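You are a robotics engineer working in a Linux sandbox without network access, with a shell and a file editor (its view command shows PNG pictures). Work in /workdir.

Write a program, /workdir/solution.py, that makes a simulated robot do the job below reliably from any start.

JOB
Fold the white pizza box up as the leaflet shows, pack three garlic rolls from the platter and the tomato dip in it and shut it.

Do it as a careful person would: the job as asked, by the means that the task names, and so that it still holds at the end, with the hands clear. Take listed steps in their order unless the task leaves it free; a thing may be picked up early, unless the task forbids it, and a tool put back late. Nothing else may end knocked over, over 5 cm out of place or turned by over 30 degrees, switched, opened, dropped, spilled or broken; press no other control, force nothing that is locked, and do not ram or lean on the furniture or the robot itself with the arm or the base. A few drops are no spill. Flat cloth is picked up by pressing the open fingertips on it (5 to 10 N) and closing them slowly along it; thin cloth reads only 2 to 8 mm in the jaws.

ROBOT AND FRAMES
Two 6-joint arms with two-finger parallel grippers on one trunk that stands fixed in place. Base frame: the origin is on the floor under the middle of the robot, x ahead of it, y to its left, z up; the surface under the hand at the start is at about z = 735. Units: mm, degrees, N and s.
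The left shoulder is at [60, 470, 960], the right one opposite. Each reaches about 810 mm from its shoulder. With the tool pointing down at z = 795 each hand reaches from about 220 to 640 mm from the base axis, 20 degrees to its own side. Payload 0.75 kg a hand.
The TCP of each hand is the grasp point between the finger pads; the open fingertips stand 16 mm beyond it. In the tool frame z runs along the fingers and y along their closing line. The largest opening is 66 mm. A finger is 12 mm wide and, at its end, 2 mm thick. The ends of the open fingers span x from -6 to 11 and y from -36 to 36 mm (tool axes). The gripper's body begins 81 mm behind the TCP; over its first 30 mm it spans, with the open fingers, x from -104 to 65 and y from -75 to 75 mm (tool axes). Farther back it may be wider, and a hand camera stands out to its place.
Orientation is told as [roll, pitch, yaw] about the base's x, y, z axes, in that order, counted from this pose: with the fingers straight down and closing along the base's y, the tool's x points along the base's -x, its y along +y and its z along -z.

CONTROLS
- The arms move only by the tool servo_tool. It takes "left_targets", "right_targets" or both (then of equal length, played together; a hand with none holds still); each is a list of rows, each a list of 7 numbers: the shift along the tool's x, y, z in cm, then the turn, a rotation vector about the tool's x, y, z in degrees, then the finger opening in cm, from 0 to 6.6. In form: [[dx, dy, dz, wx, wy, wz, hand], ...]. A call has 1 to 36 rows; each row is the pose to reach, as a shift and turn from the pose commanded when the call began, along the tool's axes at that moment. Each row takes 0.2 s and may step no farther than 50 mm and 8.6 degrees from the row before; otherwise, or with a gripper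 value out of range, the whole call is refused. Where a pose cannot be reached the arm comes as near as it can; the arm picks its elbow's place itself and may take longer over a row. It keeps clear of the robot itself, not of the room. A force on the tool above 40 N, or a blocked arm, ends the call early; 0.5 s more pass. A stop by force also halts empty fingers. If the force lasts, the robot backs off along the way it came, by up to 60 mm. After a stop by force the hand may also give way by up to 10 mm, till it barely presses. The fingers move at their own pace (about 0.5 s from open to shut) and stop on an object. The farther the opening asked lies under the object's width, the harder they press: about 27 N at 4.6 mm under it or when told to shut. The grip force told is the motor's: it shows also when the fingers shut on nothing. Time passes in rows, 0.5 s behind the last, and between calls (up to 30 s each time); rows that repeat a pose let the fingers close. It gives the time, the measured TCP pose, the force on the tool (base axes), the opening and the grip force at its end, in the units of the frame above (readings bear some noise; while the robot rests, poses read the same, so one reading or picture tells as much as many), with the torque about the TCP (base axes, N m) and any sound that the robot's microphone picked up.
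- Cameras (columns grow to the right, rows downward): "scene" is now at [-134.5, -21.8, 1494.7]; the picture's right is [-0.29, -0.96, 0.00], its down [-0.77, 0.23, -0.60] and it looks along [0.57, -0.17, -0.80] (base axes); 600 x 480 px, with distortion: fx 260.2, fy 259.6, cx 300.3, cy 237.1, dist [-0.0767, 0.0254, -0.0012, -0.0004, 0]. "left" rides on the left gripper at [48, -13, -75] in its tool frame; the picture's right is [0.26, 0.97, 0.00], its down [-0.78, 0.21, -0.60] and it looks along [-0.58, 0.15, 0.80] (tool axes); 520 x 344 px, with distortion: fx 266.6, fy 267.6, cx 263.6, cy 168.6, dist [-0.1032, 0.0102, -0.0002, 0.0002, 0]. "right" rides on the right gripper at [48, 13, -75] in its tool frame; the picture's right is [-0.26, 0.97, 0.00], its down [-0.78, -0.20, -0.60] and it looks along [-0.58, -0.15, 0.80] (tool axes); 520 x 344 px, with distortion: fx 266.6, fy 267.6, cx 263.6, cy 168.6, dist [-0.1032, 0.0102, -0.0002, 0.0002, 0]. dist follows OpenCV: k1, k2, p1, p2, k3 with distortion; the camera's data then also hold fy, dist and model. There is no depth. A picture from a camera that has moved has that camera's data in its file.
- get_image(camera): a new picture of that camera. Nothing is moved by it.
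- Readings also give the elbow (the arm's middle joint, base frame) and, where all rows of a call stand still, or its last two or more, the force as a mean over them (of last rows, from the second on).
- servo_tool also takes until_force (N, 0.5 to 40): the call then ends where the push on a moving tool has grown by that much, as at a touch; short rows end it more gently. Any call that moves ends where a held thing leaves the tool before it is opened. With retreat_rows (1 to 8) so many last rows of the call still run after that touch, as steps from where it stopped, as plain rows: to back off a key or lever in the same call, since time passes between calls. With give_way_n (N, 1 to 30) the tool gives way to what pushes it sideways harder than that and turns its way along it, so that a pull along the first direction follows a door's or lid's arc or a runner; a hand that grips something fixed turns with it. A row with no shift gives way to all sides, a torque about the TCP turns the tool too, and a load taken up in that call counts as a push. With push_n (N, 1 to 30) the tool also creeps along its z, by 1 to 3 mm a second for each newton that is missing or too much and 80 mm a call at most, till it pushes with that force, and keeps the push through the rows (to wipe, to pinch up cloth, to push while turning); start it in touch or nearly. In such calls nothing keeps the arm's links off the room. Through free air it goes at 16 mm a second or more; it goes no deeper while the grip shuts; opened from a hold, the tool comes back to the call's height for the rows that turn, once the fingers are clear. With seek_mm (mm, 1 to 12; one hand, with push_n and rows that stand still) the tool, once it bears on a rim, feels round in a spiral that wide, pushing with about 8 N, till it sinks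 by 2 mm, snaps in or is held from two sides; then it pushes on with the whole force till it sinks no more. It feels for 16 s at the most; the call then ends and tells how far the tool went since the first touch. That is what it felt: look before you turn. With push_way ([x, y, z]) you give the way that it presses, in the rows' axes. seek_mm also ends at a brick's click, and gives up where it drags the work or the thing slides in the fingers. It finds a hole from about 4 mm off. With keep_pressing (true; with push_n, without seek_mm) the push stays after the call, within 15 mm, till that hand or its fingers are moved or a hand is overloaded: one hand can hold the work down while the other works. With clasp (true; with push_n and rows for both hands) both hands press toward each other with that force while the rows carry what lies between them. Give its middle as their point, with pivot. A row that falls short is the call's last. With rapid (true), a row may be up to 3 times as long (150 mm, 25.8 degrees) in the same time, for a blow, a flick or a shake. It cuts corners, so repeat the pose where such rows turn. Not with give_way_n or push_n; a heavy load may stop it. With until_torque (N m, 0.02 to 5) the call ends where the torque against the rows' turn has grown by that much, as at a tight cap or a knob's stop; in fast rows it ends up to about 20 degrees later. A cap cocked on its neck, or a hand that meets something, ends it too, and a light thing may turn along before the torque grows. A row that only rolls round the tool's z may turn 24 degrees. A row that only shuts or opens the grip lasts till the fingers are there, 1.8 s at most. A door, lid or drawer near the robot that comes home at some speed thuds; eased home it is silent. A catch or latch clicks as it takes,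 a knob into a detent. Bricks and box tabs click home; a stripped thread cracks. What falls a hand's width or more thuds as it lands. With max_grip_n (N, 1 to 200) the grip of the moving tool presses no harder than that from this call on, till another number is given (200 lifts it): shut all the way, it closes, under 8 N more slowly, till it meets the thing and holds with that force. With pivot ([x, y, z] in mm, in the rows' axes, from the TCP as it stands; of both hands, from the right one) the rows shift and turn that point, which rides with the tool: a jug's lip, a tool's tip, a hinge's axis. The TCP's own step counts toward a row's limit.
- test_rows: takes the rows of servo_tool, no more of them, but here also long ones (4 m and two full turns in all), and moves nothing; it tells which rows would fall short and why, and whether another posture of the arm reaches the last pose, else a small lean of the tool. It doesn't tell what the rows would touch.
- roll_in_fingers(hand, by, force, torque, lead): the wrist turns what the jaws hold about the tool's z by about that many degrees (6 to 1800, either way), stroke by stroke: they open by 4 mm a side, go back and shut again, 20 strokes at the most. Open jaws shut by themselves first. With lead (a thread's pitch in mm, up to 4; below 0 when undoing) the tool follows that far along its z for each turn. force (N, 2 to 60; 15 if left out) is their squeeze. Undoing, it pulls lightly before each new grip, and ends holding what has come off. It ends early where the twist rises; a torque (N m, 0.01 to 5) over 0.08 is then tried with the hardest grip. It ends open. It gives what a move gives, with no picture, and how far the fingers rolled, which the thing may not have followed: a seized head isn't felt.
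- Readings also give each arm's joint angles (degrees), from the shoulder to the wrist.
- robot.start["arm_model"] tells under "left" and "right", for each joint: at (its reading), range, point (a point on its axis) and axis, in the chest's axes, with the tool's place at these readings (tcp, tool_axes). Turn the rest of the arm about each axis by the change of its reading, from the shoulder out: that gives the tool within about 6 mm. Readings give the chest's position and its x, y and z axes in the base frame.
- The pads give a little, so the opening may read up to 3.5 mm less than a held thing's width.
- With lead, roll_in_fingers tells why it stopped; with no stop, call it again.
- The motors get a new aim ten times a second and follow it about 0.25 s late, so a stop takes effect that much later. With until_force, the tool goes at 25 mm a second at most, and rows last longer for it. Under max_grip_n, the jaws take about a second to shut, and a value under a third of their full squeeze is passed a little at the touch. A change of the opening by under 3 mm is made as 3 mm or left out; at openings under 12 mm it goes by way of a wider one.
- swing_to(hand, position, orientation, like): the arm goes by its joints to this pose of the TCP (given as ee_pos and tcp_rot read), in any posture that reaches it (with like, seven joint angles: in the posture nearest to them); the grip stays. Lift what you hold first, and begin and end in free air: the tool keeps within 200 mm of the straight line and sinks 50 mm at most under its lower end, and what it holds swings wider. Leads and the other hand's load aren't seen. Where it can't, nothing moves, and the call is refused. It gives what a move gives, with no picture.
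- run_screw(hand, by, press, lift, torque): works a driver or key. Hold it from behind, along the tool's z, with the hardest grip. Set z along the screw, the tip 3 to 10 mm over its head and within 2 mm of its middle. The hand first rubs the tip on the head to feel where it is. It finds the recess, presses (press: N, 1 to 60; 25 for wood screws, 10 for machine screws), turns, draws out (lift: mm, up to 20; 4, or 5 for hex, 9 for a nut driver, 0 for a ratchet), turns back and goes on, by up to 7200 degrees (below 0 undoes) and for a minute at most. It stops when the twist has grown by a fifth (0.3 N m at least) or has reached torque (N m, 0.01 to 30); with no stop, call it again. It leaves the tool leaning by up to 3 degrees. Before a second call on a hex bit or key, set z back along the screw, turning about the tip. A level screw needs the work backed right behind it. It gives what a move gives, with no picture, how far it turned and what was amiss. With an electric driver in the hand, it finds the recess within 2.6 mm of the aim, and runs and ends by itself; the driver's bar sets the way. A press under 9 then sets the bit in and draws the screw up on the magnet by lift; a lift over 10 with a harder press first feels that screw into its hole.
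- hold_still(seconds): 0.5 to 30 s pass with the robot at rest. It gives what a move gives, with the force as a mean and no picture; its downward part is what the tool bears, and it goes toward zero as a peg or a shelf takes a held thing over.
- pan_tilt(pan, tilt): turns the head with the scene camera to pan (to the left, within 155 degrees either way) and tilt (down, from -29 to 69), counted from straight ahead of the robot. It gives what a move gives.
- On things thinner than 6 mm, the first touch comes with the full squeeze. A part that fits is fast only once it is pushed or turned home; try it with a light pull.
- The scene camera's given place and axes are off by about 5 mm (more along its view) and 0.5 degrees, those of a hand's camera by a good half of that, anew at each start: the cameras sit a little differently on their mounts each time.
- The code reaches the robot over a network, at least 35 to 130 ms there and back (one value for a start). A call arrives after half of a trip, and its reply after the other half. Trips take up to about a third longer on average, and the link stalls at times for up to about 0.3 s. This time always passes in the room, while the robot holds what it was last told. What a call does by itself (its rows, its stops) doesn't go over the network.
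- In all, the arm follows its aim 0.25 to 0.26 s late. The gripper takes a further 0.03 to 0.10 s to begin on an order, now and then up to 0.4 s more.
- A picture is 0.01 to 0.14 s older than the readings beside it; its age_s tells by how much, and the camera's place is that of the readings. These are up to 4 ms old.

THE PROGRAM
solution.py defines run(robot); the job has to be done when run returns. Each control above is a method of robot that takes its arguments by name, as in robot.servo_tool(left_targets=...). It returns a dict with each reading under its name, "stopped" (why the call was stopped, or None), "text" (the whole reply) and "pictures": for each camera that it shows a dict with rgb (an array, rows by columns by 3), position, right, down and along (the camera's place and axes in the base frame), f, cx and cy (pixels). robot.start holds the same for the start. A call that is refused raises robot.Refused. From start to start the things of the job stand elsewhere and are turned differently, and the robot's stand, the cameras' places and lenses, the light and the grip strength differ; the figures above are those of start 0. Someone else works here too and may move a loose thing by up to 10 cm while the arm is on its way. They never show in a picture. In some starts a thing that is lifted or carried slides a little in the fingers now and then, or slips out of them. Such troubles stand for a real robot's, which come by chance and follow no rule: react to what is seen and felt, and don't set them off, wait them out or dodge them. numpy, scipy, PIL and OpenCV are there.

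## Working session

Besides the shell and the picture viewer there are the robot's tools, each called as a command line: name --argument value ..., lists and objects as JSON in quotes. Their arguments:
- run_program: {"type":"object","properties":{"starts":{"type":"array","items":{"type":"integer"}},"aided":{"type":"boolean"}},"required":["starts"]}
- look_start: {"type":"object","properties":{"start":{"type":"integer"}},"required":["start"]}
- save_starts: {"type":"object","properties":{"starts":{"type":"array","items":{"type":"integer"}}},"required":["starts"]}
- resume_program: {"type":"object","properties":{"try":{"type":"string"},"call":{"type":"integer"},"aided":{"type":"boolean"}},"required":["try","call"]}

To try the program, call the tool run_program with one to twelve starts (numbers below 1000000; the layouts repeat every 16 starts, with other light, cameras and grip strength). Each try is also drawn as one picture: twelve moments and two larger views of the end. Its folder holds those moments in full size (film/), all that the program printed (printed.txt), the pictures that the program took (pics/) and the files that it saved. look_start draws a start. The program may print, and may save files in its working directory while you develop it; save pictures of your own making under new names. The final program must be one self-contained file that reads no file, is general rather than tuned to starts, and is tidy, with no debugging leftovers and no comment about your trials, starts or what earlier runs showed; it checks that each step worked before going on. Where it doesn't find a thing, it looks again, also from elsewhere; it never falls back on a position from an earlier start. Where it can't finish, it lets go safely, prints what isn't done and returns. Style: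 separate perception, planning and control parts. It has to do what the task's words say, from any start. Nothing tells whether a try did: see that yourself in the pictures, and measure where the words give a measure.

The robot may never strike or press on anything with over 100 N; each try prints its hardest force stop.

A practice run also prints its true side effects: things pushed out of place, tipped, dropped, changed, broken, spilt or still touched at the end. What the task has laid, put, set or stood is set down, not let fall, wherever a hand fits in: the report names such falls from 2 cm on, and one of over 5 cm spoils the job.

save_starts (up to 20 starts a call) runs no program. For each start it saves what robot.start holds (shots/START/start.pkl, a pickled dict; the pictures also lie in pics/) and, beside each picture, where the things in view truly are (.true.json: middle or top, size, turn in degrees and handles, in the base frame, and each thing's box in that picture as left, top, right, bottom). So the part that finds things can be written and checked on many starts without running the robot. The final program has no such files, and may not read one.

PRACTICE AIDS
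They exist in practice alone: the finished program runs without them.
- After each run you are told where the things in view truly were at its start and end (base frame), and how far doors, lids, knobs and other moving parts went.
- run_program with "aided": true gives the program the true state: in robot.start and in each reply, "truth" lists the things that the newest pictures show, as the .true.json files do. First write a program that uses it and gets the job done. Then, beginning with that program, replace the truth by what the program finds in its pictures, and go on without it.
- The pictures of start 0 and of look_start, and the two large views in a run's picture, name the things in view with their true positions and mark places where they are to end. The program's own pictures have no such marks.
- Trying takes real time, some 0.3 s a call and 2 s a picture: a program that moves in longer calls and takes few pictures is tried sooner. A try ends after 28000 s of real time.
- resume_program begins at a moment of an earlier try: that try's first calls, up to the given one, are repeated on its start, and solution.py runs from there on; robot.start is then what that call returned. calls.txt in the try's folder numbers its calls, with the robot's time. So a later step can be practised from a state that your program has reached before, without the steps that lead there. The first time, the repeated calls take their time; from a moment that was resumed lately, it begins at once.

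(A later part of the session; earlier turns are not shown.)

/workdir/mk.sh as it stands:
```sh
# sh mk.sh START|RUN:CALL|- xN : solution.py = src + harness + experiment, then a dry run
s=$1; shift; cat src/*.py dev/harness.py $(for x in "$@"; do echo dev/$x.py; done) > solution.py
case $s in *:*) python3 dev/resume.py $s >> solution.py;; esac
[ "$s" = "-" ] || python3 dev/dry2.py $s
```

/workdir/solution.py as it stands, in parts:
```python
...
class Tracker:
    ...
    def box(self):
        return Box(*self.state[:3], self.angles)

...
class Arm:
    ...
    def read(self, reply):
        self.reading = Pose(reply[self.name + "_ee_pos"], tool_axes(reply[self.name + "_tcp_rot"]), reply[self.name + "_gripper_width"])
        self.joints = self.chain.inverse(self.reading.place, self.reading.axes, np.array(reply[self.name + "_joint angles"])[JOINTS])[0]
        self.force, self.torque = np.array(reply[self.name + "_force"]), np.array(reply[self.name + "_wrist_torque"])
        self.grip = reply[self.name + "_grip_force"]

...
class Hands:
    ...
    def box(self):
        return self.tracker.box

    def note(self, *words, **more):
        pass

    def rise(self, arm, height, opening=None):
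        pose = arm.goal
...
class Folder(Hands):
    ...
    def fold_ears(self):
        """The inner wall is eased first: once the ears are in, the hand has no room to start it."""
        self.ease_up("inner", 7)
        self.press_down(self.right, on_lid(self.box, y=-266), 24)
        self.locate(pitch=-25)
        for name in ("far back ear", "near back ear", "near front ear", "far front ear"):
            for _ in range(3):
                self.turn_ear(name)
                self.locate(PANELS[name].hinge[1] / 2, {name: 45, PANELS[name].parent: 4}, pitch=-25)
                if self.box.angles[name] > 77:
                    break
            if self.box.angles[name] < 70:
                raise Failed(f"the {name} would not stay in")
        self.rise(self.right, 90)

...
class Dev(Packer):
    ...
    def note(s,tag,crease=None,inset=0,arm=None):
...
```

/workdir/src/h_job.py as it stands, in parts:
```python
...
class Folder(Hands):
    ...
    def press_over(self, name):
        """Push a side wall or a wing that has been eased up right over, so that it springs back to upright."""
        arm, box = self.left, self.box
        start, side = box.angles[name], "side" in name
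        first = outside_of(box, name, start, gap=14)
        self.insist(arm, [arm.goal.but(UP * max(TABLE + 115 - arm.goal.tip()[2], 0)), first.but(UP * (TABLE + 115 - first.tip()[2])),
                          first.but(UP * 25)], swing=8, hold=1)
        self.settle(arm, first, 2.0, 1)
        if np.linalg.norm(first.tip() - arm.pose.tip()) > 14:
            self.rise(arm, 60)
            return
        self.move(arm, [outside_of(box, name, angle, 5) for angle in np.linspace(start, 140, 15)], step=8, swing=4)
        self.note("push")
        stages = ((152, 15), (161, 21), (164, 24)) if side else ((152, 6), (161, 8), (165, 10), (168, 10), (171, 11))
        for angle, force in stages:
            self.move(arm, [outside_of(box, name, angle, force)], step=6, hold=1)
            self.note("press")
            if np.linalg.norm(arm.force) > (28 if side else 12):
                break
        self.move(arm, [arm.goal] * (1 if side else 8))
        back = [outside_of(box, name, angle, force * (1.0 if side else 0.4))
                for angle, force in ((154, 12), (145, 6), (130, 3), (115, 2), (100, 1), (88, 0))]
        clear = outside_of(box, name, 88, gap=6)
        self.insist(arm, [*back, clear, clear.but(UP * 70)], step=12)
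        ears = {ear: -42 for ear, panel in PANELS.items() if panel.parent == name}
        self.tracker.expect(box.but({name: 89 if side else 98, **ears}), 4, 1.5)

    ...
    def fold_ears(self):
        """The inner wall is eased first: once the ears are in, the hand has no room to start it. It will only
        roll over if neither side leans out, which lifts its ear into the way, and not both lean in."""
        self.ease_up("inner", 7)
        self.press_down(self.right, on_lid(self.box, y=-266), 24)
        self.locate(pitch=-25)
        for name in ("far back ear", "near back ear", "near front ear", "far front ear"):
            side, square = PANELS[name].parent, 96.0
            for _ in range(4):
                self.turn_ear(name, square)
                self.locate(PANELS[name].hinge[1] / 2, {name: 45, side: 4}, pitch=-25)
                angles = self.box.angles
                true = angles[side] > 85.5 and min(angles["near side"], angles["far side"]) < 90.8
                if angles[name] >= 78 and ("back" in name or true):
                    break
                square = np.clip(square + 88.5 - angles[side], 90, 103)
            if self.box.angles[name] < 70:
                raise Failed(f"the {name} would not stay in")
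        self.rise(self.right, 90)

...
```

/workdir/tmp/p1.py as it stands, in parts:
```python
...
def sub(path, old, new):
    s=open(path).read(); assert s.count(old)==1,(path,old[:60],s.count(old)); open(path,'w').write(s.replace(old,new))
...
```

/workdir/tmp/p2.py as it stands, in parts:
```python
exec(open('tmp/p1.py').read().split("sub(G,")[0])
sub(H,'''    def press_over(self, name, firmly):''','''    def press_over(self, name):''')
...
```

```bash
cd /workdir; cat > tmp/p3.py <<'E'
exec(open('tmp/p1.py').read().split("sub(G,")[0])
sub(H,'''        for name in ("far back ear", "near back ear", "near front ear", "far front ear"):
''','''        for name, least, most in (("far back ear", 0, 99), ("near back ear", 0, 99), ("near front ear", 85.5, 99), ("far front ear", 85.5, 90.8)):
''')
sub(H,'''                angles = self.box.angles
                true = angles[side] > 85.5 and min(angles["near side"], angles["far side"]) < 90.8
                if angles[name] >= 78 and ("back" in name or true):
                    break
                square = np.clip(square + 88.5 - angles[side], 90, 103)
''','''                if self.box.angles[name] >= 78 and least < self.box.angles[side] < most:
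                    break
                square = np.clip(square + 88.5 - self.box.angles[side], 90, 103)
''')
E
python3 tmp/p3.py; cat > dev/strip.py <<'E'
import glob,re
s=''.join(open(f).read() for f in sorted(glob.glob('src/*.py')))
s=s.replace('    def note(self, *words, **more):\n        pass\n\n','')
s=re.sub(r'^ *self\.note\(.*\n','',s,flags=re.M)
compile(s,'solution.py','exec'); assert 'note(' not in s
open('solution.py','w').write(s); print(len(s.split('\n')),'lines')
E
python3 dev/strip.py; sh mk.sh 4 dryall 2>&1 | grep -v table | tail; sh mk.sh - all
```

```text
1805 lines
  !! 30 [('stroke', 1409), ('pressing', 1397)] {'left platform': 10}
  !! 245 [('stroke', 1409), ('pressing', 1397)] {'left platform': 13}
  !! 295 [('stand_up', 1500), ('press_over', 1465)] {'left platform': 8}
['## 0 find the blank n=0 t=0', '## 1 slide it within reach n=5 t=0', '## 2 fold the sides up n=14 t=0', '## 3 fold the ears in n=107 t=0', '## 4 fold the front wall and lock the inner wall n=163 t=0', '## 5 crease the wings and the flap n=222 t=0', '## 6 raise the back wall and the lid n=348 t=0', '## 7 pack the rolls and the dip n=376 t=0', '## 8 shut the lid n=411 t=0']
dry ok 437 calls
```

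```bash
cd /workdir; sed -i 's/first = outside_of(box, name, start, gap=14)/first = outside_of(box, name, start, gap=14 if side else 11)/' src/h_job.py; sh mk.sh - all; cat dev/all.py
```

```text
@guarded
def run(D): do_steps(D)
```

run_program --starts '[34,37,41,43,44,45,46,47,35,39,42,36]' --aided true

```text
start 34: the program ran to its end; ended at 1143 s after 621 calls; force stops 1, the hardest at 47 N; side effects: none; picture: runs/045_start34/film.png
truly, at the start (base frame, mm): white pizza box middle [396.0, 226.0, 736.0], turned -153.0 degrees; garlic roll middle [433.0, -252.0, 760.0], turned -168.0 degrees; white pizza box inside top [397.0, 225.0, 738.0], turned -153.0 degrees; garlic roll middle [362.0, -215.0, 760.0], turned 152.0 degrees; garlic roll middle [503.0, -290.0, 760.0], turned -128.0 degrees; tomato dip middle [574.0, -328.0, 760.0], turned -118.0 degrees; platter middle [468.0, -271.0, 741.0], turned -118.0 degrees; white pizza box right back ear middle [349.0, 81.0, 736.0], turned to 0.0 degrees (shut 90.0, open 0.0); white pizza box right lid wing middle [407.0, -9.0, 736.0], turned to 0.0 degrees (shut 90.0, open 0.0); white pizza box back wall middle [445.0, 130.0, 736.0], turned to -0.0 degrees (shut 90.0, open 0.0); white pizza box lid middle [492.0, 38.0, 736.0], turned to 0.0 degrees (shut 90.0, open 0.0); white pizza box right side middle [300.0, 177.0, 736.0], turned to -0.0 degrees (shut 90.0, open 0.0); white pizza box lid flap middle [537.0, -49.0, 736.0], turned to 0.0 degrees (shut 90.0, open 0.0); white pizza box left lid wing middle [581.0, 80.0, 736.0], turned to 0.0 degrees (shut 90.0, open 0.0); white pizza box left back ear middle [541.0, 180.0, 736.0], turned to 0.0 degrees (shut 90.0, open 0.0);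 white pizza box right front ear middle [251.0, 272.0, 736.0], turned to -0.0 degrees (shut 90.0, open 0.0)
truly, at the end (base frame, mm): white pizza box middle [385.0, 205.0, 736.0], turned 180.0 degrees; white pizza box wall top middle [385.0, 283.0, 789.0], turned to 94.0 degrees (shut 90.0, open 0.0); white pizza box right lid wing middle [312.0, 201.0, 769.0], turned to 99.4 degrees (shut 90.0, open 0.0); white pizza box lid middle [385.0, 198.0, 789.0], turned to 92.5 degrees (shut 90.0, open 0.0); white pizza box right side middle [304.0, 205.0, 763.0], turned to 89.7 degrees (shut 90.0, open 0.0); white pizza box lid flap middle [385.0, 275.0, 767.0], turned to 87.2 degrees (shut 90.0, open 0.0); white pizza box inner wall middle [385.0, 279.0, 763.0], turned to 85.3 degrees (shut 90.0, open 0.0); white pizza box front wall middle [385.0, 286.0, 763.0], turned to 89.5 degrees (shut 90.0, open 0.0); white pizza box back wall middle [385.0, 122.0, 763.0], turned to 87.7 degrees (shut 90.0, open 0.0); white pizza box left side middle [467.0, 204.0, 763.0], turned to 89.8 degrees (shut 90.0, open 0.0); platter middle [468.0, -271.0, 741.0], turned -118.0 degrees
truly, parts that move: white pizza box right back ear turns from 90 (shut) to 0 (open) degrees: 0 at the start, -70.9 to 162 on the way, 89.5 at the end; white pizza box right lid wing turns from 90 (shut) to 0 (open) degrees: 0 at the start, 0 to 172 on the way, 99.4 at the end; white pizza box back wall turns from 90 (shut) to 0 (open) degrees: -0 at the start, -1.8 to 90.5 on the way, 87.7 at the end; white pizza box lid turns from 90 (shut) to 0 (open) degrees: 0 at the start, -0.6 to 92.5 on the way, 92.5 at the end; white pizza box right side turns from 90 (shut) to 0 (open) degrees: -0 at the start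, -0 to 161.2 on the way, 89.7 at the end; white pizza box lid flap turns from 90 (shut) to 0 (open) degrees: 0 at the start, 0 to 116.2 on the way, 87.2 at the end; white pizza box left lid wing turns from 90 (shut) to 0 (open) degrees: 0 at the start, 0 to 172 on the way, 99.6 at the end; white pizza box left back ear turns from 90 (shut) to 0 (open) degrees: 0 at the start, -78.9 to 161.1 on the way, 89.5 at the end
621 1140s DONE tip [-74  60 142] F [ 2 -1 -1] T [-0.   0.   0.1] g 66/0 | (385,205,0) F=90 T=94 I=85 B=88 L=92 P=87 Sf=90 Eff=90 Ebf~90 Wf~100 Sn=90 Efn~90 Ebn=90 Wn=99

start 37: the program ran to its end; ended at 1091 s after 588 calls; force stops 0; side effects: none; picture: runs/045_start37/film.png
truly, at the start (base frame, mm): white pizza box middle [343.0, 92.0, 736.0], turned -132.0 degrees; garlic roll middle [455.0, -260.0, 760.0], turned 86.0 degrees; white pizza box inside top [344.0, 91.0, 738.0], turned -132.0 degrees; garlic roll middle [534.0, -252.0, 760.0], turned 46.0 degrees; garlic roll middle [614.0, -244.0, 760.0], turned 6.0 degrees; tomato dip middle [375.0, -267.0, 760.0], turned 96.0 degrees; white pizza box right side middle [271.0, 12.0, 736.0], turned to -0.0 degrees (shut 90.0, open 0.0); platter middle [494.0, -256.0, 741.0], turned 96.0 degrees; white pizza box right back ear middle [351.0, -60.0, 736.0], turned to 0.0 degrees (shut 90.0, open 0.0); white pizza box right front ear middle [191.0, 84.0, 736.0], turned to -0.0 degrees (shut 90.0, open 0.0); white pizza box back wall middle [424.0, 20.0, 736.0], turned to -0.0 degrees (shut 90.0, open 0.0); white pizza box front wall middle [263.0, 164.0, 736.0], turned to -0.0 degrees (shut 90.0, open 0.0); white pizza box wall top middle [240.0, 184.0, 736.0], turned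 to -0.0 degrees (shut 90.0, open 0.0); white pizza box right lid wing middle [438.0, -124.0, 736.0], turned to 0.0 degrees (shut 90.0, open 0.0); white pizza box inner wall middle [218.0, 204.0, 736.0], turned to -0.0 degrees (shut 90.0, open 0.0); white pizza box left side middle [415.0, 172.0, 736.0], turned to -0.0 degrees (shut 90.0, open 0.0)
truly, at the end (base frame, mm): white pizza box middle [377.0, 202.0, 736.0], turned -180.0 degrees; white pizza box wall top middle [377.0, 280.0, 789.0], turned to 94.2 degrees (shut 90.0, open 0.0); white pizza box right lid wing middle [304.0, 198.0, 769.0], turned to 99.3 degrees (shut 90.0, open 0.0); white pizza box lid middle [377.0, 195.0, 789.0], turned to 92.8 degrees (shut 90.0, open 0.0); white pizza box right side middle [296.0, 201.0, 763.0], turned to 89.8 degrees (shut 90.0, open 0.0); white pizza box lid flap middle [377.0, 272.0, 766.0], turned to 87.0 degrees (shut 90.0, open 0.0); white pizza box inner wall middle [377.0, 276.0, 763.0], turned to 85.1 degrees (shut 90.0, open 0.0); white pizza box front wall middle [377.0, 284.0, 763.0], turned to 89.5 degrees (shut 90.0, open 0.0); white pizza box back wall middle [378.0, 119.0, 763.0], turned to 87.7 degrees (shut 90.0, open 0.0); white pizza box left side middle [459.0, 202.0, 763.0], turned to 89.8 degrees (shut 90.0, open 0.0); platter middle [494.0, -256.0, 741.0], turned 96.0 degrees
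truly, parts that move: white pizza box right side turns from 90 (shut) to 0 (open) degrees: -0 at the start, -0 to 161.7 on the way, 89.8 at the end; white pizza box right back ear turns from 90 (shut) to 0 (open) degrees: 0 at the start, -78.9 to 162.3 on the way, 89.5 at the end; white pizza box right front ear turns from 90 (shut) to 0 (open) degrees: -0 at the start, -78.9 to 164.2 on the way, 90.1 at the end; white pizza box back wall turns from 90 (shut) to 0 (open) degrees: -0 at the start, -1.9 to 90.5 on the way, 87.7 at the end; white pizza box front wall turns from 90 (shut) to 0 (open) degrees: -0 at the start, -0.1 to 90.5 on the way, 89.5 at the end; white pizza box wall top turns from 90 (shut) to 0 (open) degrees: -0 at the start, -0 to 97.6 on the way, 94.2 at the end; white pizza box right lid wing turns from 90 (shut) to 0 (open) degrees: 0 at the start, 0 to 172 on the way, 99.3 at the end; white pizza box inner wall turns from 90 (shut) to 0 (open) degrees: -0 at the start, -0.5 to 109 on the way, 85.1 at the end
588 1088s DONE tip [-70  63 144] F [ 3 -2  0] T [-0.  0.  0.] g 66/0 | (377,202,0) F=90 T=94 I=85 B=88 L=93 P=87 Sf=90 Eff=90 Ebf~90 Wf~97 Sn=90 Efn~90 Ebn=90 Wn=99

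start 41: the program ran to its end; ended at 996 s after 532 calls; force stops 0; side effects: none; picture: runs/045_start41/film.png
truly, at the start (base frame, mm): white pizza box middle [423.0, 272.0, 736.0], turned -169.0 degrees; garlic roll middle [513.0, -250.0, 760.0], turned -149.0 degrees; white pizza box inside top [423.0, 270.0, 738.0], turned -169.0 degrees; garlic roll middle [434.0, -237.0, 760.0], turned 171.0 degrees; garlic roll middle [592.0, -263.0, 760.0], turned -109.0 degrees; tomato dip middle [671.0, -275.0, 760.0], turned -99.0 degrees; white pizza box right lid wing middle [367.0, 43.0, 736.0], turned to 0.0 degrees (shut 90.0, open 0.0); white pizza box right back ear middle [336.0, 146.0, 736.0], turned to 0.0 degrees (shut 90.0, open 0.0); white pizza box lid middle [462.0, 64.0, 736.0], turned to 0.0 degrees (shut 90.0, open 0.0); white pizza box back wall middle [443.0, 166.0, 736.0], turned to -0.0 degrees (shut 90.0, open 0.0); white pizza box right side middle [316.0, 252.0, 736.0], turned to -0.0 degrees (shut 90.0, open 0.0); white pizza box lid flap middle [480.0, -32.0, 736.0], turned to 0.0 degrees (shut 90.0, open 0.0); white pizza box left lid wing middle [558.0, 79.0, 736.0], turned to 0.0 degrees (shut 90.0, open 0.0); white pizza box left back ear middle [549.0, 186.0, 736.0], turned to 0.0 degrees (shut 90.0, open 0.0); white pizza box right front ear middle [297.0, 358.0, 736.0], turned to -0.0 degrees (shut 90.0, open 0.0); platter middle [552.0, -256.0, 741.0], turned -99.0 degrees
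truly, at the end (base frame, mm): white pizza box middle [377.0, 206.0, 736.0], turned 180.0 degrees; white pizza box wall top middle [378.0, 285.0, 789.0], turned to 94.7 degrees (shut 90.0, open 0.0); white pizza box right lid wing middle [303.0, 202.0, 769.0], turned to 98.1 degrees (shut 90.0, open 0.0); white pizza box lid middle [377.0, 199.0, 789.0], turned to 92.7 degrees (shut 90.0, open 0.0); white pizza box right side middle [296.0, 206.0, 763.0], turned to 89.8 degrees (shut 90.0, open 0.0); white pizza box lid flap middle [378.0, 276.0, 767.0], turned to 87.0 degrees (shut 90.0, open 0.0); white pizza box inner wall middle [378.0, 281.0, 763.0], turned to 84.5 degrees (shut 90.0, open 0.0); white pizza box front wall middle [378.0, 288.0, 763.0], turned to 89.5 degrees (shut 90.0, open 0.0); white pizza box back wall middle [377.0, 123.0, 763.0], turned to 87.7 degrees (shut 90.0, open 0.0); white pizza box left side middle [459.0, 206.0, 763.0], turned to 89.8 degrees (shut 90.0, open 0.0); platter middle [552.0, -256.0, 741.0], turned -99.0 degrees
truly, parts that move: white pizza box right lid wing turns from 90 (shut) to 0 (open) degrees: 0 at the start, 0 to 172 on the way, 98.1 at the end; white pizza box right back ear turns from 90 (shut) to 0 (open) degrees: 0 at the start, -78 to 162.1 on the way, 89.5 at the end; white pizza box lid turns from 90 (shut) to 0 (open) degrees: 0 at the start, -0.4 to 92.7 on the way, 92.7 at the end; white pizza box back wall turns from 90 (shut) to 0 (open) degrees: -0 at the start, -1.2 to 90.5 on the way, 87.7 at the end; white pizza box right side turns from 90 (shut) to 0 (open) degrees: -0 at the start, -0 to 161.6 on the way, 89.8 at the end; white pizza box lid flap turns from 90 (shut) to 0 (open) degrees: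 0 at the start, 0 to 109.5 on the way, 87 at the end; white pizza box left lid wing turns from 90 (shut) to 0 (open) degrees: 0 at the start, 0 to 172 on the way, 97.7 at the end; white pizza box left back ear turns from 90 (shut) to 0 (open) degrees: 0 at the start, -78.7 to 160.7 on the way, 89.5 at the end
532 993s DONE tip [-68  62 143] F [ 3 -3  0] T [-0.  0.  0.] g 66/0 | (377,206,0) F=90 T=95 I=84 B=88 L=93 P=87 Sf=90 Eff=90 Ebf~90 Wf~98 Sn=90 Efn~90 Ebn=90 Wn=98

start 43: the program ran to its end; ended at 1063 s after 557 calls; force stops 0; side effects: none; picture: runs/045_start43/film.png
truly, at the start (base frame, mm): white pizza box middle [448.0, 200.0, 736.0], turned -179.0 degrees; garlic roll middle [572.0, -366.0, 760.0], turned -126.0 degrees; white pizza box inside top [448.0, 199.0, 738.0], turned -179.0 degrees; garlic roll middle [649.0, -346.0, 760.0], turned -86.0 degrees; garlic roll middle [494.0, -385.0, 760.0], turned -166.0 degrees; tomato dip middle [727.0, -327.0, 760.0], turned -76.0 degrees; white pizza box right back ear middle [341.0, 92.0, 736.0], turned to 0.0 degrees (shut 90.0, open 0.0); white pizza box right lid wing middle [353.0, -15.0, 736.0], turned to 0.0 degrees (shut 90.0, open 0.0); white pizza box back wall middle [449.0, 92.0, 736.0], turned to -0.0 degrees (shut 90.0, open 0.0); white pizza box lid middle [450.0, -11.0, 736.0], turned to 0.0 degrees (shut 90.0, open 0.0); white pizza box right side middle [340.0, 199.0, 736.0], turned to -0.0 degrees (shut 90.0, open 0.0); white pizza box lid flap middle [451.0, -109.0, 736.0], turned to 0.0 degrees (shut 90.0, open 0.0); white pizza box left lid wing middle [548.0, -13.0, 736.0], turned to 0.0 degrees (shut 90.0, open 0.0); white pizza box left back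 ear middle [557.0, 94.0, 736.0], turned to 0.0 degrees (shut 90.0, open 0.0); white pizza box left side middle [557.0, 201.0, 736.0], turned to -0.0 degrees (shut 90.0, open 0.0); white pizza box right front ear middle [339.0, 307.0, 736.0], turned to -0.0 degrees (shut 90.0, open 0.0)
truly, at the end (base frame, mm): white pizza box middle [383.0, 209.0, 736.0], turned -180.0 degrees; white pizza box wall top middle [382.0, 288.0, 789.0], turned to 93.3 degrees (shut 90.0, open 0.0); white pizza box right lid wing middle [309.0, 205.0, 769.0], turned to 99.6 degrees (shut 90.0, open 0.0); white pizza box right side middle [301.0, 209.0, 763.0], turned to 89.7 degrees (shut 90.0, open 0.0); white pizza box lid middle [383.0, 202.0, 789.0], turned to 92.6 degrees (shut 90.0, open 0.0); white pizza box lid flap middle [382.0, 279.0, 767.0], turned to 87.2 degrees (shut 90.0, open 0.0); white pizza box inner wall middle [382.0, 284.0, 763.0], turned to 85.9 degrees (shut 90.0, open 0.0); white pizza box front wall middle [382.0, 291.0, 763.0], turned to 89.5 degrees (shut 90.0, open 0.0); white pizza box back wall middle [383.0, 127.0, 763.0], turned to 87.7 degrees (shut 90.0, open 0.0); white pizza box left side middle [464.0, 210.0, 763.0], turned to 89.7 degrees (shut 90.0, open 0.0); platter middle [610.0, -356.0, 741.0], turned -76.0 degrees
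truly, parts that move: white pizza box right back ear turns from 90 (shut) to 0 (open) degrees: 0 at the start, -78.9 to 161.3 on the way, 89.5 at the end; white pizza box right lid wing turns from 90 (shut) to 0 (open) degrees: 0 at the start, 0 to 172 on the way, 99.6 at the end; white pizza box back wall turns from 90 (shut) to 0 (open) degrees: -0 at the start, -3.4 to 90.5 on the way, 87.7 at the end; white pizza box lid turns from 90 (shut) to 0 (open) degrees: 0 at the start, -1.4 to 92.6 on the way, 92.6 at the end; white pizza box right side turns from 90 (shut) to 0 (open) degrees: -0 at the start, -0 to 161.4 on the way, 89.7 at the end; white pizza box lid flap turns from 90 (shut) to 0 (open) degrees: 0 at the start, 0 to 111.7 on the way, 87.2 at the end; white pizza box left lid wing turns from 90 (shut) to 0 (open) degrees: 0 at the start, 0 to 172 on the way, 97.4 at the end; white pizza box left back ear turns from 90 (shut) to 0 (open) degrees: 0 at the start, -78.9 to 161.1 on the way, 89.5 at the end
557 1060s DONE tip [-80  63 145] F [ 3 -2 -1] T [-0.  0.  0.] g 66/0 | (383,209,0) F=90 T=93 I=86 B=88 L=93 P=87 Sf=90 Eff=90 Ebf~90 Wf~97 Sn=90 Efn~90 Ebn=90 Wn=100

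start 44: the program ran to its end; ended at 1042 s after 558 calls; force stops 0; side effects: none; picture: runs/045_start44/film.png
truly, at the start (base frame, mm): white pizza box middle [378.0, 162.0, 736.0], turned -165.0 degrees; garlic roll middle [408.0, -286.0, 760.0], turned 72.0 degrees; white pizza box inside top [379.0, 161.0, 738.0], turned -165.0 degrees; garlic roll middle [475.0, -244.0, 760.0], turned 32.0 degrees; garlic roll middle [340.0, -329.0, 760.0], turned 112.0 degrees; tomato dip middle [273.0, -372.0, 760.0], turned 122.0 degrees; white pizza box right back ear middle [302.0, 30.0, 736.0], turned to 0.0 degrees (shut 90.0, open 0.0); white pizza box right lid wing middle [340.0, -70.0, 736.0], turned to 0.0 degrees (shut 90.0, open 0.0); platter middle [374.0, -308.0, 741.0], turned 122.0 degrees; white pizza box back wall middle [406.0, 58.0, 736.0], turned to -0.0 degrees (shut 90.0, open 0.0); white pizza box lid middle [433.0, -42.0, 736.0], turned to 0.0 degrees (shut 90.0, open 0.0); white pizza box right side middle [274.0, 134.0, 736.0], turned to -0.0 degrees (shut 90.0, open 0.0); white pizza box lid flap middle [459.0, -137.0, 736.0], turned to 0.0 degrees (shut 90.0, open 0.0); white pizza box left lid wing middle [528.0, -20.0, 736.0], turned to 0.0 degrees (shut 90.0, open 0.0); white pizza box left back ear middle [511.0, 86.0, 736.0], turned to 0.0 degrees (shut 90.0, open 0.0); white pizza box right front ear middle [246.0, 238.0, 736.0], turned to -0.0 degrees (shut 90.0, open 0.0)
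truly, at the end (base frame, mm): white pizza box middle [385.0, 202.0, 736.0], turned 180.0 degrees; white pizza box wall top middle [386.0, 280.0, 789.0], turned to 94.6 degrees (shut 90.0, open 0.0); white pizza box right lid wing middle [312.0, 198.0, 769.0], turned to 99.3 degrees (shut 90.0, open 0.0); white pizza box right side middle [304.0, 202.0, 763.0], turned to 89.8 degrees (shut 90.0, open 0.0); white pizza box lid middle [385.0, 195.0, 789.0], turned to 92.7 degrees (shut 90.0, open 0.0); white pizza box lid flap middle [386.0, 272.0, 766.0], turned to 87.0 degrees (shut 90.0, open 0.0); white pizza box inner wall middle [386.0, 277.0, 763.0], turned to 84.6 degrees (shut 90.0, open 0.0); white pizza box front wall middle [386.0, 284.0, 763.0], turned to 89.5 degrees (shut 90.0, open 0.0); white pizza box back wall middle [385.0, 119.0, 763.0], turned to 87.7 degrees (shut 90.0, open 0.0); white pizza box left side middle [467.0, 202.0, 763.0], turned to 89.9 degrees (shut 90.0, open 0.0); platter middle [374.0, -308.0, 741.0], turned 122.0 degrees; small wash basket middle [646.0, 485.0, 785.0], turned -92.0 degrees; blue t-shirt middle [638.0, 508.0, 783.0], its own corners (two of the hem, then the upper outer ends) [[543.0, 503.0, 742.0], [650.0, 527.0, 741.0], [554.0, 381.0, 751.0], [571.0, 570.0, 740.0]], the middle of its top edge [749.0, 471.0, 743.0], 12% lying open
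truly, parts that move: white pizza box right back ear turns from 90 (shut) to 0 (open) degrees: 0 at the start, -78.9 to 172 on the way, 89.5 at the end; white pizza box right lid wing turns from 90 (shut) to 0 (open) degrees: 0 at the start, 0 to 172 on the way, 99.3 at the end; white pizza box back wall turns from 90 (shut) to 0 (open) degrees: -0 at the start, -1.6 to 90.5 on the way, 87.7 at the end; white pizza box lid turns from 90 (shut) to 0 (open) degrees: 0 at the start, -1 to 92.7 on the way, 92.7 at the end; white pizza box right side turns from 90 (shut) to 0 (open) degrees: -0 at the start, -0 to 161.8 on the way, 89.8 at the end; white pizza box lid flap turns from 90 (shut) to 0 (open) degrees: 0 at the start, 0 to 114.2 on the way, 87 at the end; white pizza box left lid wing turns from 90 (shut) to 0 (open) degrees: 0 at the start, 0 to 172 on the way, 97.8 at the end; white pizza box left back ear turns from 90 (shut) to 0 (open) degrees: 0 at the start, -78.9 to 160.2 on the way, 89.5 at the end
558 1039s DONE tip [-78  67 145] F [ 2 -2 -1] T [-0.1 -0.   0. ] g 66/0 | (385,202,0) F=90 T=95 I=85 B=88 L=93 P=87 Sf=90 Eff=90 Ebf~90 Wf~98 Sn=90 Efn~90 Ebn=90 Wn=99

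start 45: the program ran to its end; ended at 547 s after 293 calls; force stops 0; side effects: none; picture: runs/045_start45/film.png
truly, at the start (base frame, mm): white pizza box middle [411.0, 253.0, 736.0], turned -149.0 degrees; garlic roll middle [561.0, -308.0, 760.0], turned 132.0 degrees; white pizza box inside top [412.0, 252.0, 738.0], turned -149.0 degrees; garlic roll middle [660.0, -182.0, 760.0], turned 52.0 degrees; garlic roll middle [611.0, -245.0, 760.0], turned 92.0 degrees; tomato dip middle [512.0, -371.0, 760.0], turned 142.0 degrees; white pizza box right back ear middle [374.0, 105.0, 736.0], turned to 0.0 degrees (shut 90.0, open 0.0); white pizza box right side middle [318.0, 197.0, 736.0], turned to -0.0 degrees (shut 90.0, open 0.0); white pizza box back wall middle [467.0, 160.0, 736.0], turned to -0.0 degrees (shut 90.0, open 0.0); white pizza box right lid wing middle [438.0, 19.0, 736.0], turned to 0.0 degrees (shut 90.0, open 0.0); white pizza box right front ear middle [263.0, 289.0, 736.0], turned to -0.0 degrees (shut 90.0, open 0.0); white pizza box lid middle [520.0, 72.0, 736.0], turned to 0.0 degrees (shut 90.0, open 0.0); white pizza box front wall middle [355.0, 346.0, 736.0], turned to -0.0 degrees (shut 90.0, open 0.0); white pizza box left back ear middle [559.0, 217.0, 736.0], turned to 0.0 degrees (shut 90.0, open 0.0); white pizza box wall top middle [339.0, 371.0, 736.0], turned to -0.0 degrees (shut 90.0, open 0.0); white pizza box left side middle [503.0, 309.0, 736.0], turned to -0.0 degrees (shut 90.0, open 0.0)
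truly, at the end (base frame, mm): white pizza box middle [402.0, 176.0, 737.0], turned -171.0 degrees; garlic roll middle [561.0, -308.0, 760.0], turned 132.0 degrees; white pizza box inside top [402.0, 175.0, 738.0], turned -171.0 degrees; garlic roll middle [660.0, -182.0, 760.0], turned 52.0 degrees; garlic roll middle [611.0, -245.0, 760.0], turned 92.0 degrees; white pizza box inner wall middle [389.0, 264.0, 793.0], turned to 60.0 degrees (shut 90.0, open 0.0); white pizza box wall top middle [385.0, 289.0, 781.0], turned to 50.5 degrees (shut 90.0, open 0.0); white pizza box right front ear middle [339.0, 247.0, 762.0], turned to 88.2 degrees (shut 90.0, open 0.0); white pizza box front wall middle [387.0, 274.0, 757.0], turned to 51.0 degrees (shut 90.0, open 0.0); white pizza box left back ear middle [465.0, 106.0, 763.0], turned to 88.5 degrees (shut 90.0, open 0.0); white pizza box right back ear middle [363.0, 90.0, 762.0], turned to 87.1 degrees (shut 90.0, open 0.0); white pizza box left front ear middle [442.0, 263.0, 763.0], turned to 87.8 degrees (shut 90.0, open 0.0); white pizza box left side middle [483.0, 189.0, 763.0], turned to 90.5 degrees (shut 90.0, open 0.0); white pizza box right side middle [322.0, 164.0, 763.0], turned to 91.1 degrees (shut 90.0, open 0.0); white pizza box back wall middle [419.0, 69.0, 737.0], turned to 0.0 degrees (shut 90.0, open 0.0); white pizza box lid middle [434.0, -32.0, 736.0], turned to -0.0 degrees (shut 90.0, open 0.0)
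truly, parts that move: white pizza box right back ear turns from 90 (shut) to 0 (open) degrees: 0 at the start, -78.8 to 161.1 on the way, 87.1 at the end; white pizza box right side turns from 90 (shut) to 0 (open) degrees: -0 at the start, -0 to 161.3 on the way, 91.1 at the end; white pizza box back wall turns from 90 (shut) to 0 (open) degrees: -0 at the start, -1.7 to 1.1 on the way, 0 at the end; white pizza box right lid wing turns from 90 (shut) to 0 (open) degrees: 0 at the start, 0 to 0.6 on the way, 0.5 at the end; white pizza box right front ear turns from 90 (shut) to 0 (open) degrees: -0 at the start, -78.8 to 160.8 on the way, 88.2 at the end; white pizza box lid turns from 90 (shut) to 0 (open) degrees: 0 at the start, -0.2 to 1.9 on the way, -0 at the end; white pizza box front wall turns from 90 (shut) to 0 (open) degrees: -0 at the start, -0.1 to 90.5 on the way, 51 at the end; white pizza box left back ear turns from 90 (shut) to 0 (open) degrees: 0 at the start, -78.9 to 161.9 on the way, 88.5 at the end
293 547s FAILED fold the front wall and lock the inner wall: the tabs of the inner wall did not click in tip [-52 137 201] F [ 1 -1 -2] T [-0.1  0.  -0. ] g 66/0 | (402,176,9) F=51 T=50 I=60 Sf=90 Eff=88 Ebf=88 Sn=91 Efn=88 Ebn=87

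start 46: the program ran to its end; ended at 1166 s after 613 calls; force stops 0; side effects: none; picture: runs/045_start46/film.png
truly, at the start (base frame, mm): white pizza box middle [452.0, 166.0, 736.0], turned -168.0 degrees; garlic roll middle [445.0, -219.0, 760.0], turned 65.0 degrees; white pizza box inside top [452.0, 164.0, 738.0], turned -168.0 degrees; garlic roll middle [412.0, -291.0, 760.0], turned 105.0 degrees; garlic roll middle [378.0, -364.0, 760.0], turned 145.0 degrees; tomato dip middle [345.0, -436.0, 760.0], turned 155.0 degrees; white pizza box right back ear middle [369.0, 38.0, 736.0], turned to 0.0 degrees (shut 90.0, open 0.0); white pizza box right lid wing middle [401.0, -65.0, 736.0], turned to 0.0 degrees (shut 90.0, open 0.0); white pizza box right side middle [346.0, 143.0, 736.0], turned to -0.0 degrees (shut 90.0, open 0.0); white pizza box back wall middle [474.0, 60.0, 736.0], turned to -0.0 degrees (shut 90.0, open 0.0); white pizza box lid middle [496.0, -41.0, 736.0], turned to 0.0 degrees (shut 90.0, open 0.0); white pizza box lid flap middle [516.0, -137.0, 736.0], turned to 0.0 degrees (shut 90.0, open 0.0); white pizza box right front ear middle [324.0, 248.0, 736.0], turned to -0.0 degrees (shut 90.0, open 0.0); platter middle [395.0, -327.0, 741.0], turned 155.0 degrees; white pizza box left back ear middle [580.0, 83.0, 736.0], turned to 0.0 degrees (shut 90.0, open 0.0); white pizza box left lid wing middle [592.0, -24.0, 736.0], turned to 0.0 degrees (shut 90.0, open 0.0)
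truly, at the end (base frame, mm): white pizza box middle [381.0, 207.0, 736.0], turned -180.0 degrees; white pizza box wall top middle [381.0, 286.0, 789.0], turned to 94.0 degrees (shut 90.0, open 0.0); white pizza box right lid wing middle [308.0, 203.0, 769.0], turned to 99.6 degrees (shut 90.0, open 0.0); white pizza box right side middle [300.0, 207.0, 763.0], turned to 89.8 degrees (shut 90.0, open 0.0); white pizza box lid middle [381.0, 200.0, 789.0], turned to 92.7 degrees (shut 90.0, open 0.0); white pizza box lid flap middle [381.0, 277.0, 766.0], turned to 87.0 degrees (shut 90.0, open 0.0); white pizza box inner wall middle [381.0, 282.0, 763.0], turned to 85.2 degrees (shut 90.0, open 0.0); white pizza box front wall middle [381.0, 289.0, 763.0], turned to 89.5 degrees (shut 90.0, open 0.0); white pizza box back wall middle [381.0, 125.0, 763.0], turned to 87.7 degrees (shut 90.0, open 0.0); white pizza box left side middle [463.0, 207.0, 763.0], turned to 89.8 degrees (shut 90.0, open 0.0); platter middle [393.0, -330.0, 741.0], turned 156.0 degrees
truly, parts that move: white pizza box right back ear turns from 90 (shut) to 0 (open) degrees: 0 at the start, -78.6 to 161.7 on the way, 89.5 at the end; white pizza box right lid wing turns from 90 (shut) to 0 (open) degrees: 0 at the start, 0 to 172 on the way, 99.6 at the end; white pizza box right side turns from 90 (shut) to 0 (open) degrees: -0 at the start, -0 to 161.2 on the way, 89.8 at the end; white pizza box back wall turns from 90 (shut) to 0 (open) degrees: -0 at the start, -2.3 to 90.5 on the way, 87.7 at the end; white pizza box lid turns from 90 (shut) to 0 (open) degrees: 0 at the start, -0.5 to 92.7 on the way, 92.7 at the end; white pizza box lid flap turns from 90 (shut) to 0 (open) degrees: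 0 at the start, 0 to 110.3 on the way, 87 at the end; white pizza box right front ear turns from 90 (shut) to 0 (open) degrees: -0 at the start, -78.6 to 161.6 on the way, 89.6 at the end; white pizza box left back ear turns from 90 (shut) to 0 (open) degrees: 0 at the start, -78.9 to 161.2 on the way, 89.5 at the end
613 1163s DONE tip [-76  62 143] F [ 2 -2  0] T [-0.  -0.1  0. ] g 66/0 | (381,207,0) F=90 T=94 I=85 B=88 L=93 P=87 Sf=90 Eff=90 Ebf~90 Wf~98 Sn=90 Efn~90 Ebn=90 Wn=100

start 47: the program ran to its end; ended at 1043 s after 537 calls; force stops 0; side effects: none; picture: runs/045_start47/film.png
truly, at the start (base frame, mm): white pizza box middle [356.0, 196.0, 736.0], turned -158.0 degrees; garlic roll middle [658.0, -260.0, 760.0], turned 1.0 degrees; white pizza box inside top [357.0, 194.0, 738.0], turned -158.0 degrees; garlic roll middle [498.0, -263.0, 760.0], turned 81.0 degrees; garlic roll middle [578.0, -262.0, 760.0], turned 41.0 degrees; tomato dip middle [418.0, -265.0, 760.0], turned 91.0 degrees; white pizza box back wall middle [396.0, 95.0, 736.0], turned to -0.0 degrees (shut 90.0, open 0.0); white pizza box right back ear middle [296.0, 56.0, 736.0], turned to 0.0 degrees (shut 90.0, open 0.0); white pizza box right side middle [256.0, 156.0, 736.0], turned to 0.0 degrees (shut 90.0, open 0.0); white pizza box lid middle [435.0, 0.0, 736.0], turned to 0.0 degrees (shut 90.0, open 0.0); white pizza box right lid wing middle [345.0, -40.0, 736.0], turned to 0.0 degrees (shut 90.0, open 0.0); white pizza box left back ear middle [496.0, 136.0, 736.0], turned to 0.0 degrees (shut 90.0, open 0.0); white pizza box left side middle [457.0, 236.0, 736.0], turned to -0.0 degrees (shut 90.0, open 0.0); white pizza box front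 wall middle [316.0, 296.0, 736.0], turned to -0.0 degrees (shut 90.0, open 0.0); white pizza box right front ear middle [216.0, 256.0, 736.0], turned to -0.0 degrees (shut 90.0, open 0.0); white pizza box left lid wing middle [526.0, 33.0, 736.0], turned to 0.0 degrees (shut 90.0, open 0.0)
truly, at the end (base frame, mm): white pizza box middle [380.0, 129.0, 737.0], turned -173.0 degrees; garlic roll middle [658.0, -260.0, 760.0], turned 1.0 degrees; white pizza box inside top [381.0, 128.0, 738.0], turned -173.0 degrees; garlic roll middle [498.0, -263.0, 760.0], turned 81.0 degrees; garlic roll middle [578.0, -262.0, 760.0], turned 41.0 degrees; tomato dip middle [418.0, -265.0, 760.0], turned 91.0 degrees; white pizza box right side middle [299.0, 119.0, 763.0], turned to 89.9 degrees (shut 90.0, open 0.0); white pizza box right front ear middle [319.0, 202.0, 763.0], turned to 86.3 degrees (shut 90.0, open 0.0); white pizza box inner wall middle [367.0, 238.0, 780.0], turned to 64.0 degrees (shut 90.0, open 0.0); white pizza box right back ear middle [338.0, 44.0, 763.0], turned to 88.0 degrees (shut 90.0, open 0.0); white pizza box wall top middle [364.0, 259.0, 762.0], turned to 56.9 degrees (shut 90.0, open 0.0); white pizza box front wall middle [367.0, 234.0, 748.0], turned to 24.7 degrees (shut 90.0, open 0.0); white pizza box left front ear middle [423.0, 216.0, 763.0], turned to 84.2 degrees (shut 90.0, open 0.0); white pizza box left side middle [462.0, 139.0, 763.0], turned to 89.2 degrees (shut 90.0, open 0.0); white pizza box left back ear middle [442.0, 57.0, 764.0], turned to 88.2 degrees (shut 90.0, open 0.0); white pizza box back wall middle [394.0, 22.0, 737.0], turned to -0.2 degrees (shut 90.0, open 0.0)
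truly, parts that move: white pizza box back wall turns from 90 (shut) to 0 (open) degrees: -0 at the start, -2.2 to 1.4 on the way, -0.2 at the end; white pizza box right back ear turns from 90 (shut) to 0 (open) degrees: 0 at the start, -78.9 to 161.1 on the way, 88 at the end; white pizza box right side turns from 90 (shut) to 0 (open) degrees: 0 at the start, 0 to 161.6 on the way, 89.9 at the end; white pizza box lid turns from 90 (shut) to 0 (open) degrees: 0 at the start, -0.1 to 2.1 on the way, 0.1 at the end; white pizza box right lid wing turns from 90 (shut) to 0 (open) degrees: 0 at the start, 0 to 172 on the way, 100.1 at the end; white pizza box left back ear turns from 90 (shut) to 0 (open) degrees: 0 at the start, -78.9 to 160.9 on the way, 88.2 at the end; white pizza box left side turns from 90 (shut) to 0 (open) degrees: -0 at the start, -0.1 to 161.5 on the way, 89.2 at the end; white pizza box front wall turns from 90 (shut) to 0 (open) degrees: -0 at the start, -0.1 to 90.5 on the way, 24.7 at the end
537 1043s FAILED raise the back wall and the lid: the back wall would not rise tip [-87  38 200] F [ 0  0 -1] T [-0.1 -0.   0. ] g 66/0 | (380,129,7) F=25 T=57 I=64 P~48 Sf=89 Eff=84 Ebf=88 Wf~99 Sn=90 Efn=86 Ebn=88 Wn~100

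start 35: the program ran to its end; ended at 1092 s after 565 calls; force stops 0; side effects: none; picture: runs/045_start35/film.png
truly, at the start (base frame, mm): white pizza box middle [389.0, 80.0, 736.0], turned -159.0 degrees; garlic roll middle [288.0, -295.0, 760.0], turned 174.0 degrees; white pizza box inside top [390.0, 78.0, 738.0], turned -159.0 degrees; garlic roll middle [447.0, -312.0, 760.0], turned -106.0 degrees; garlic roll middle [368.0, -303.0, 760.0], turned -146.0 degrees; tomato dip middle [527.0, -320.0, 760.0], turned -96.0 degrees; white pizza box right side middle [288.0, 41.0, 736.0], turned to -0.0 degrees (shut 90.0, open 0.0); platter middle [408.0, -308.0, 741.0], turned -96.0 degrees; white pizza box right back ear middle [326.0, -59.0, 736.0], turned to 0.0 degrees (shut 90.0, open 0.0); white pizza box right front ear middle [250.0, 142.0, 736.0], turned to -0.0 degrees (shut 90.0, open 0.0); white pizza box back wall middle [428.0, -22.0, 736.0], turned to -0.0 degrees (shut 90.0, open 0.0); white pizza box front wall middle [351.0, 181.0, 736.0], turned to -0.0 degrees (shut 90.0, open 0.0); white pizza box right lid wing middle [374.0, -156.0, 736.0], turned to 0.0 degrees (shut 90.0, open 0.0); white pizza box wall top middle [341.0, 209.0, 736.0], turned to -0.0 degrees (shut 90.0, open 0.0); white pizza box inner wall middle [330.0, 236.0, 736.0], turned to -0.0 degrees (shut 90.0, open 0.0); white pizza box lid middle [464.0, -118.0, 736.0], turned to 0.0 degrees (shut 90.0, open 0.0)
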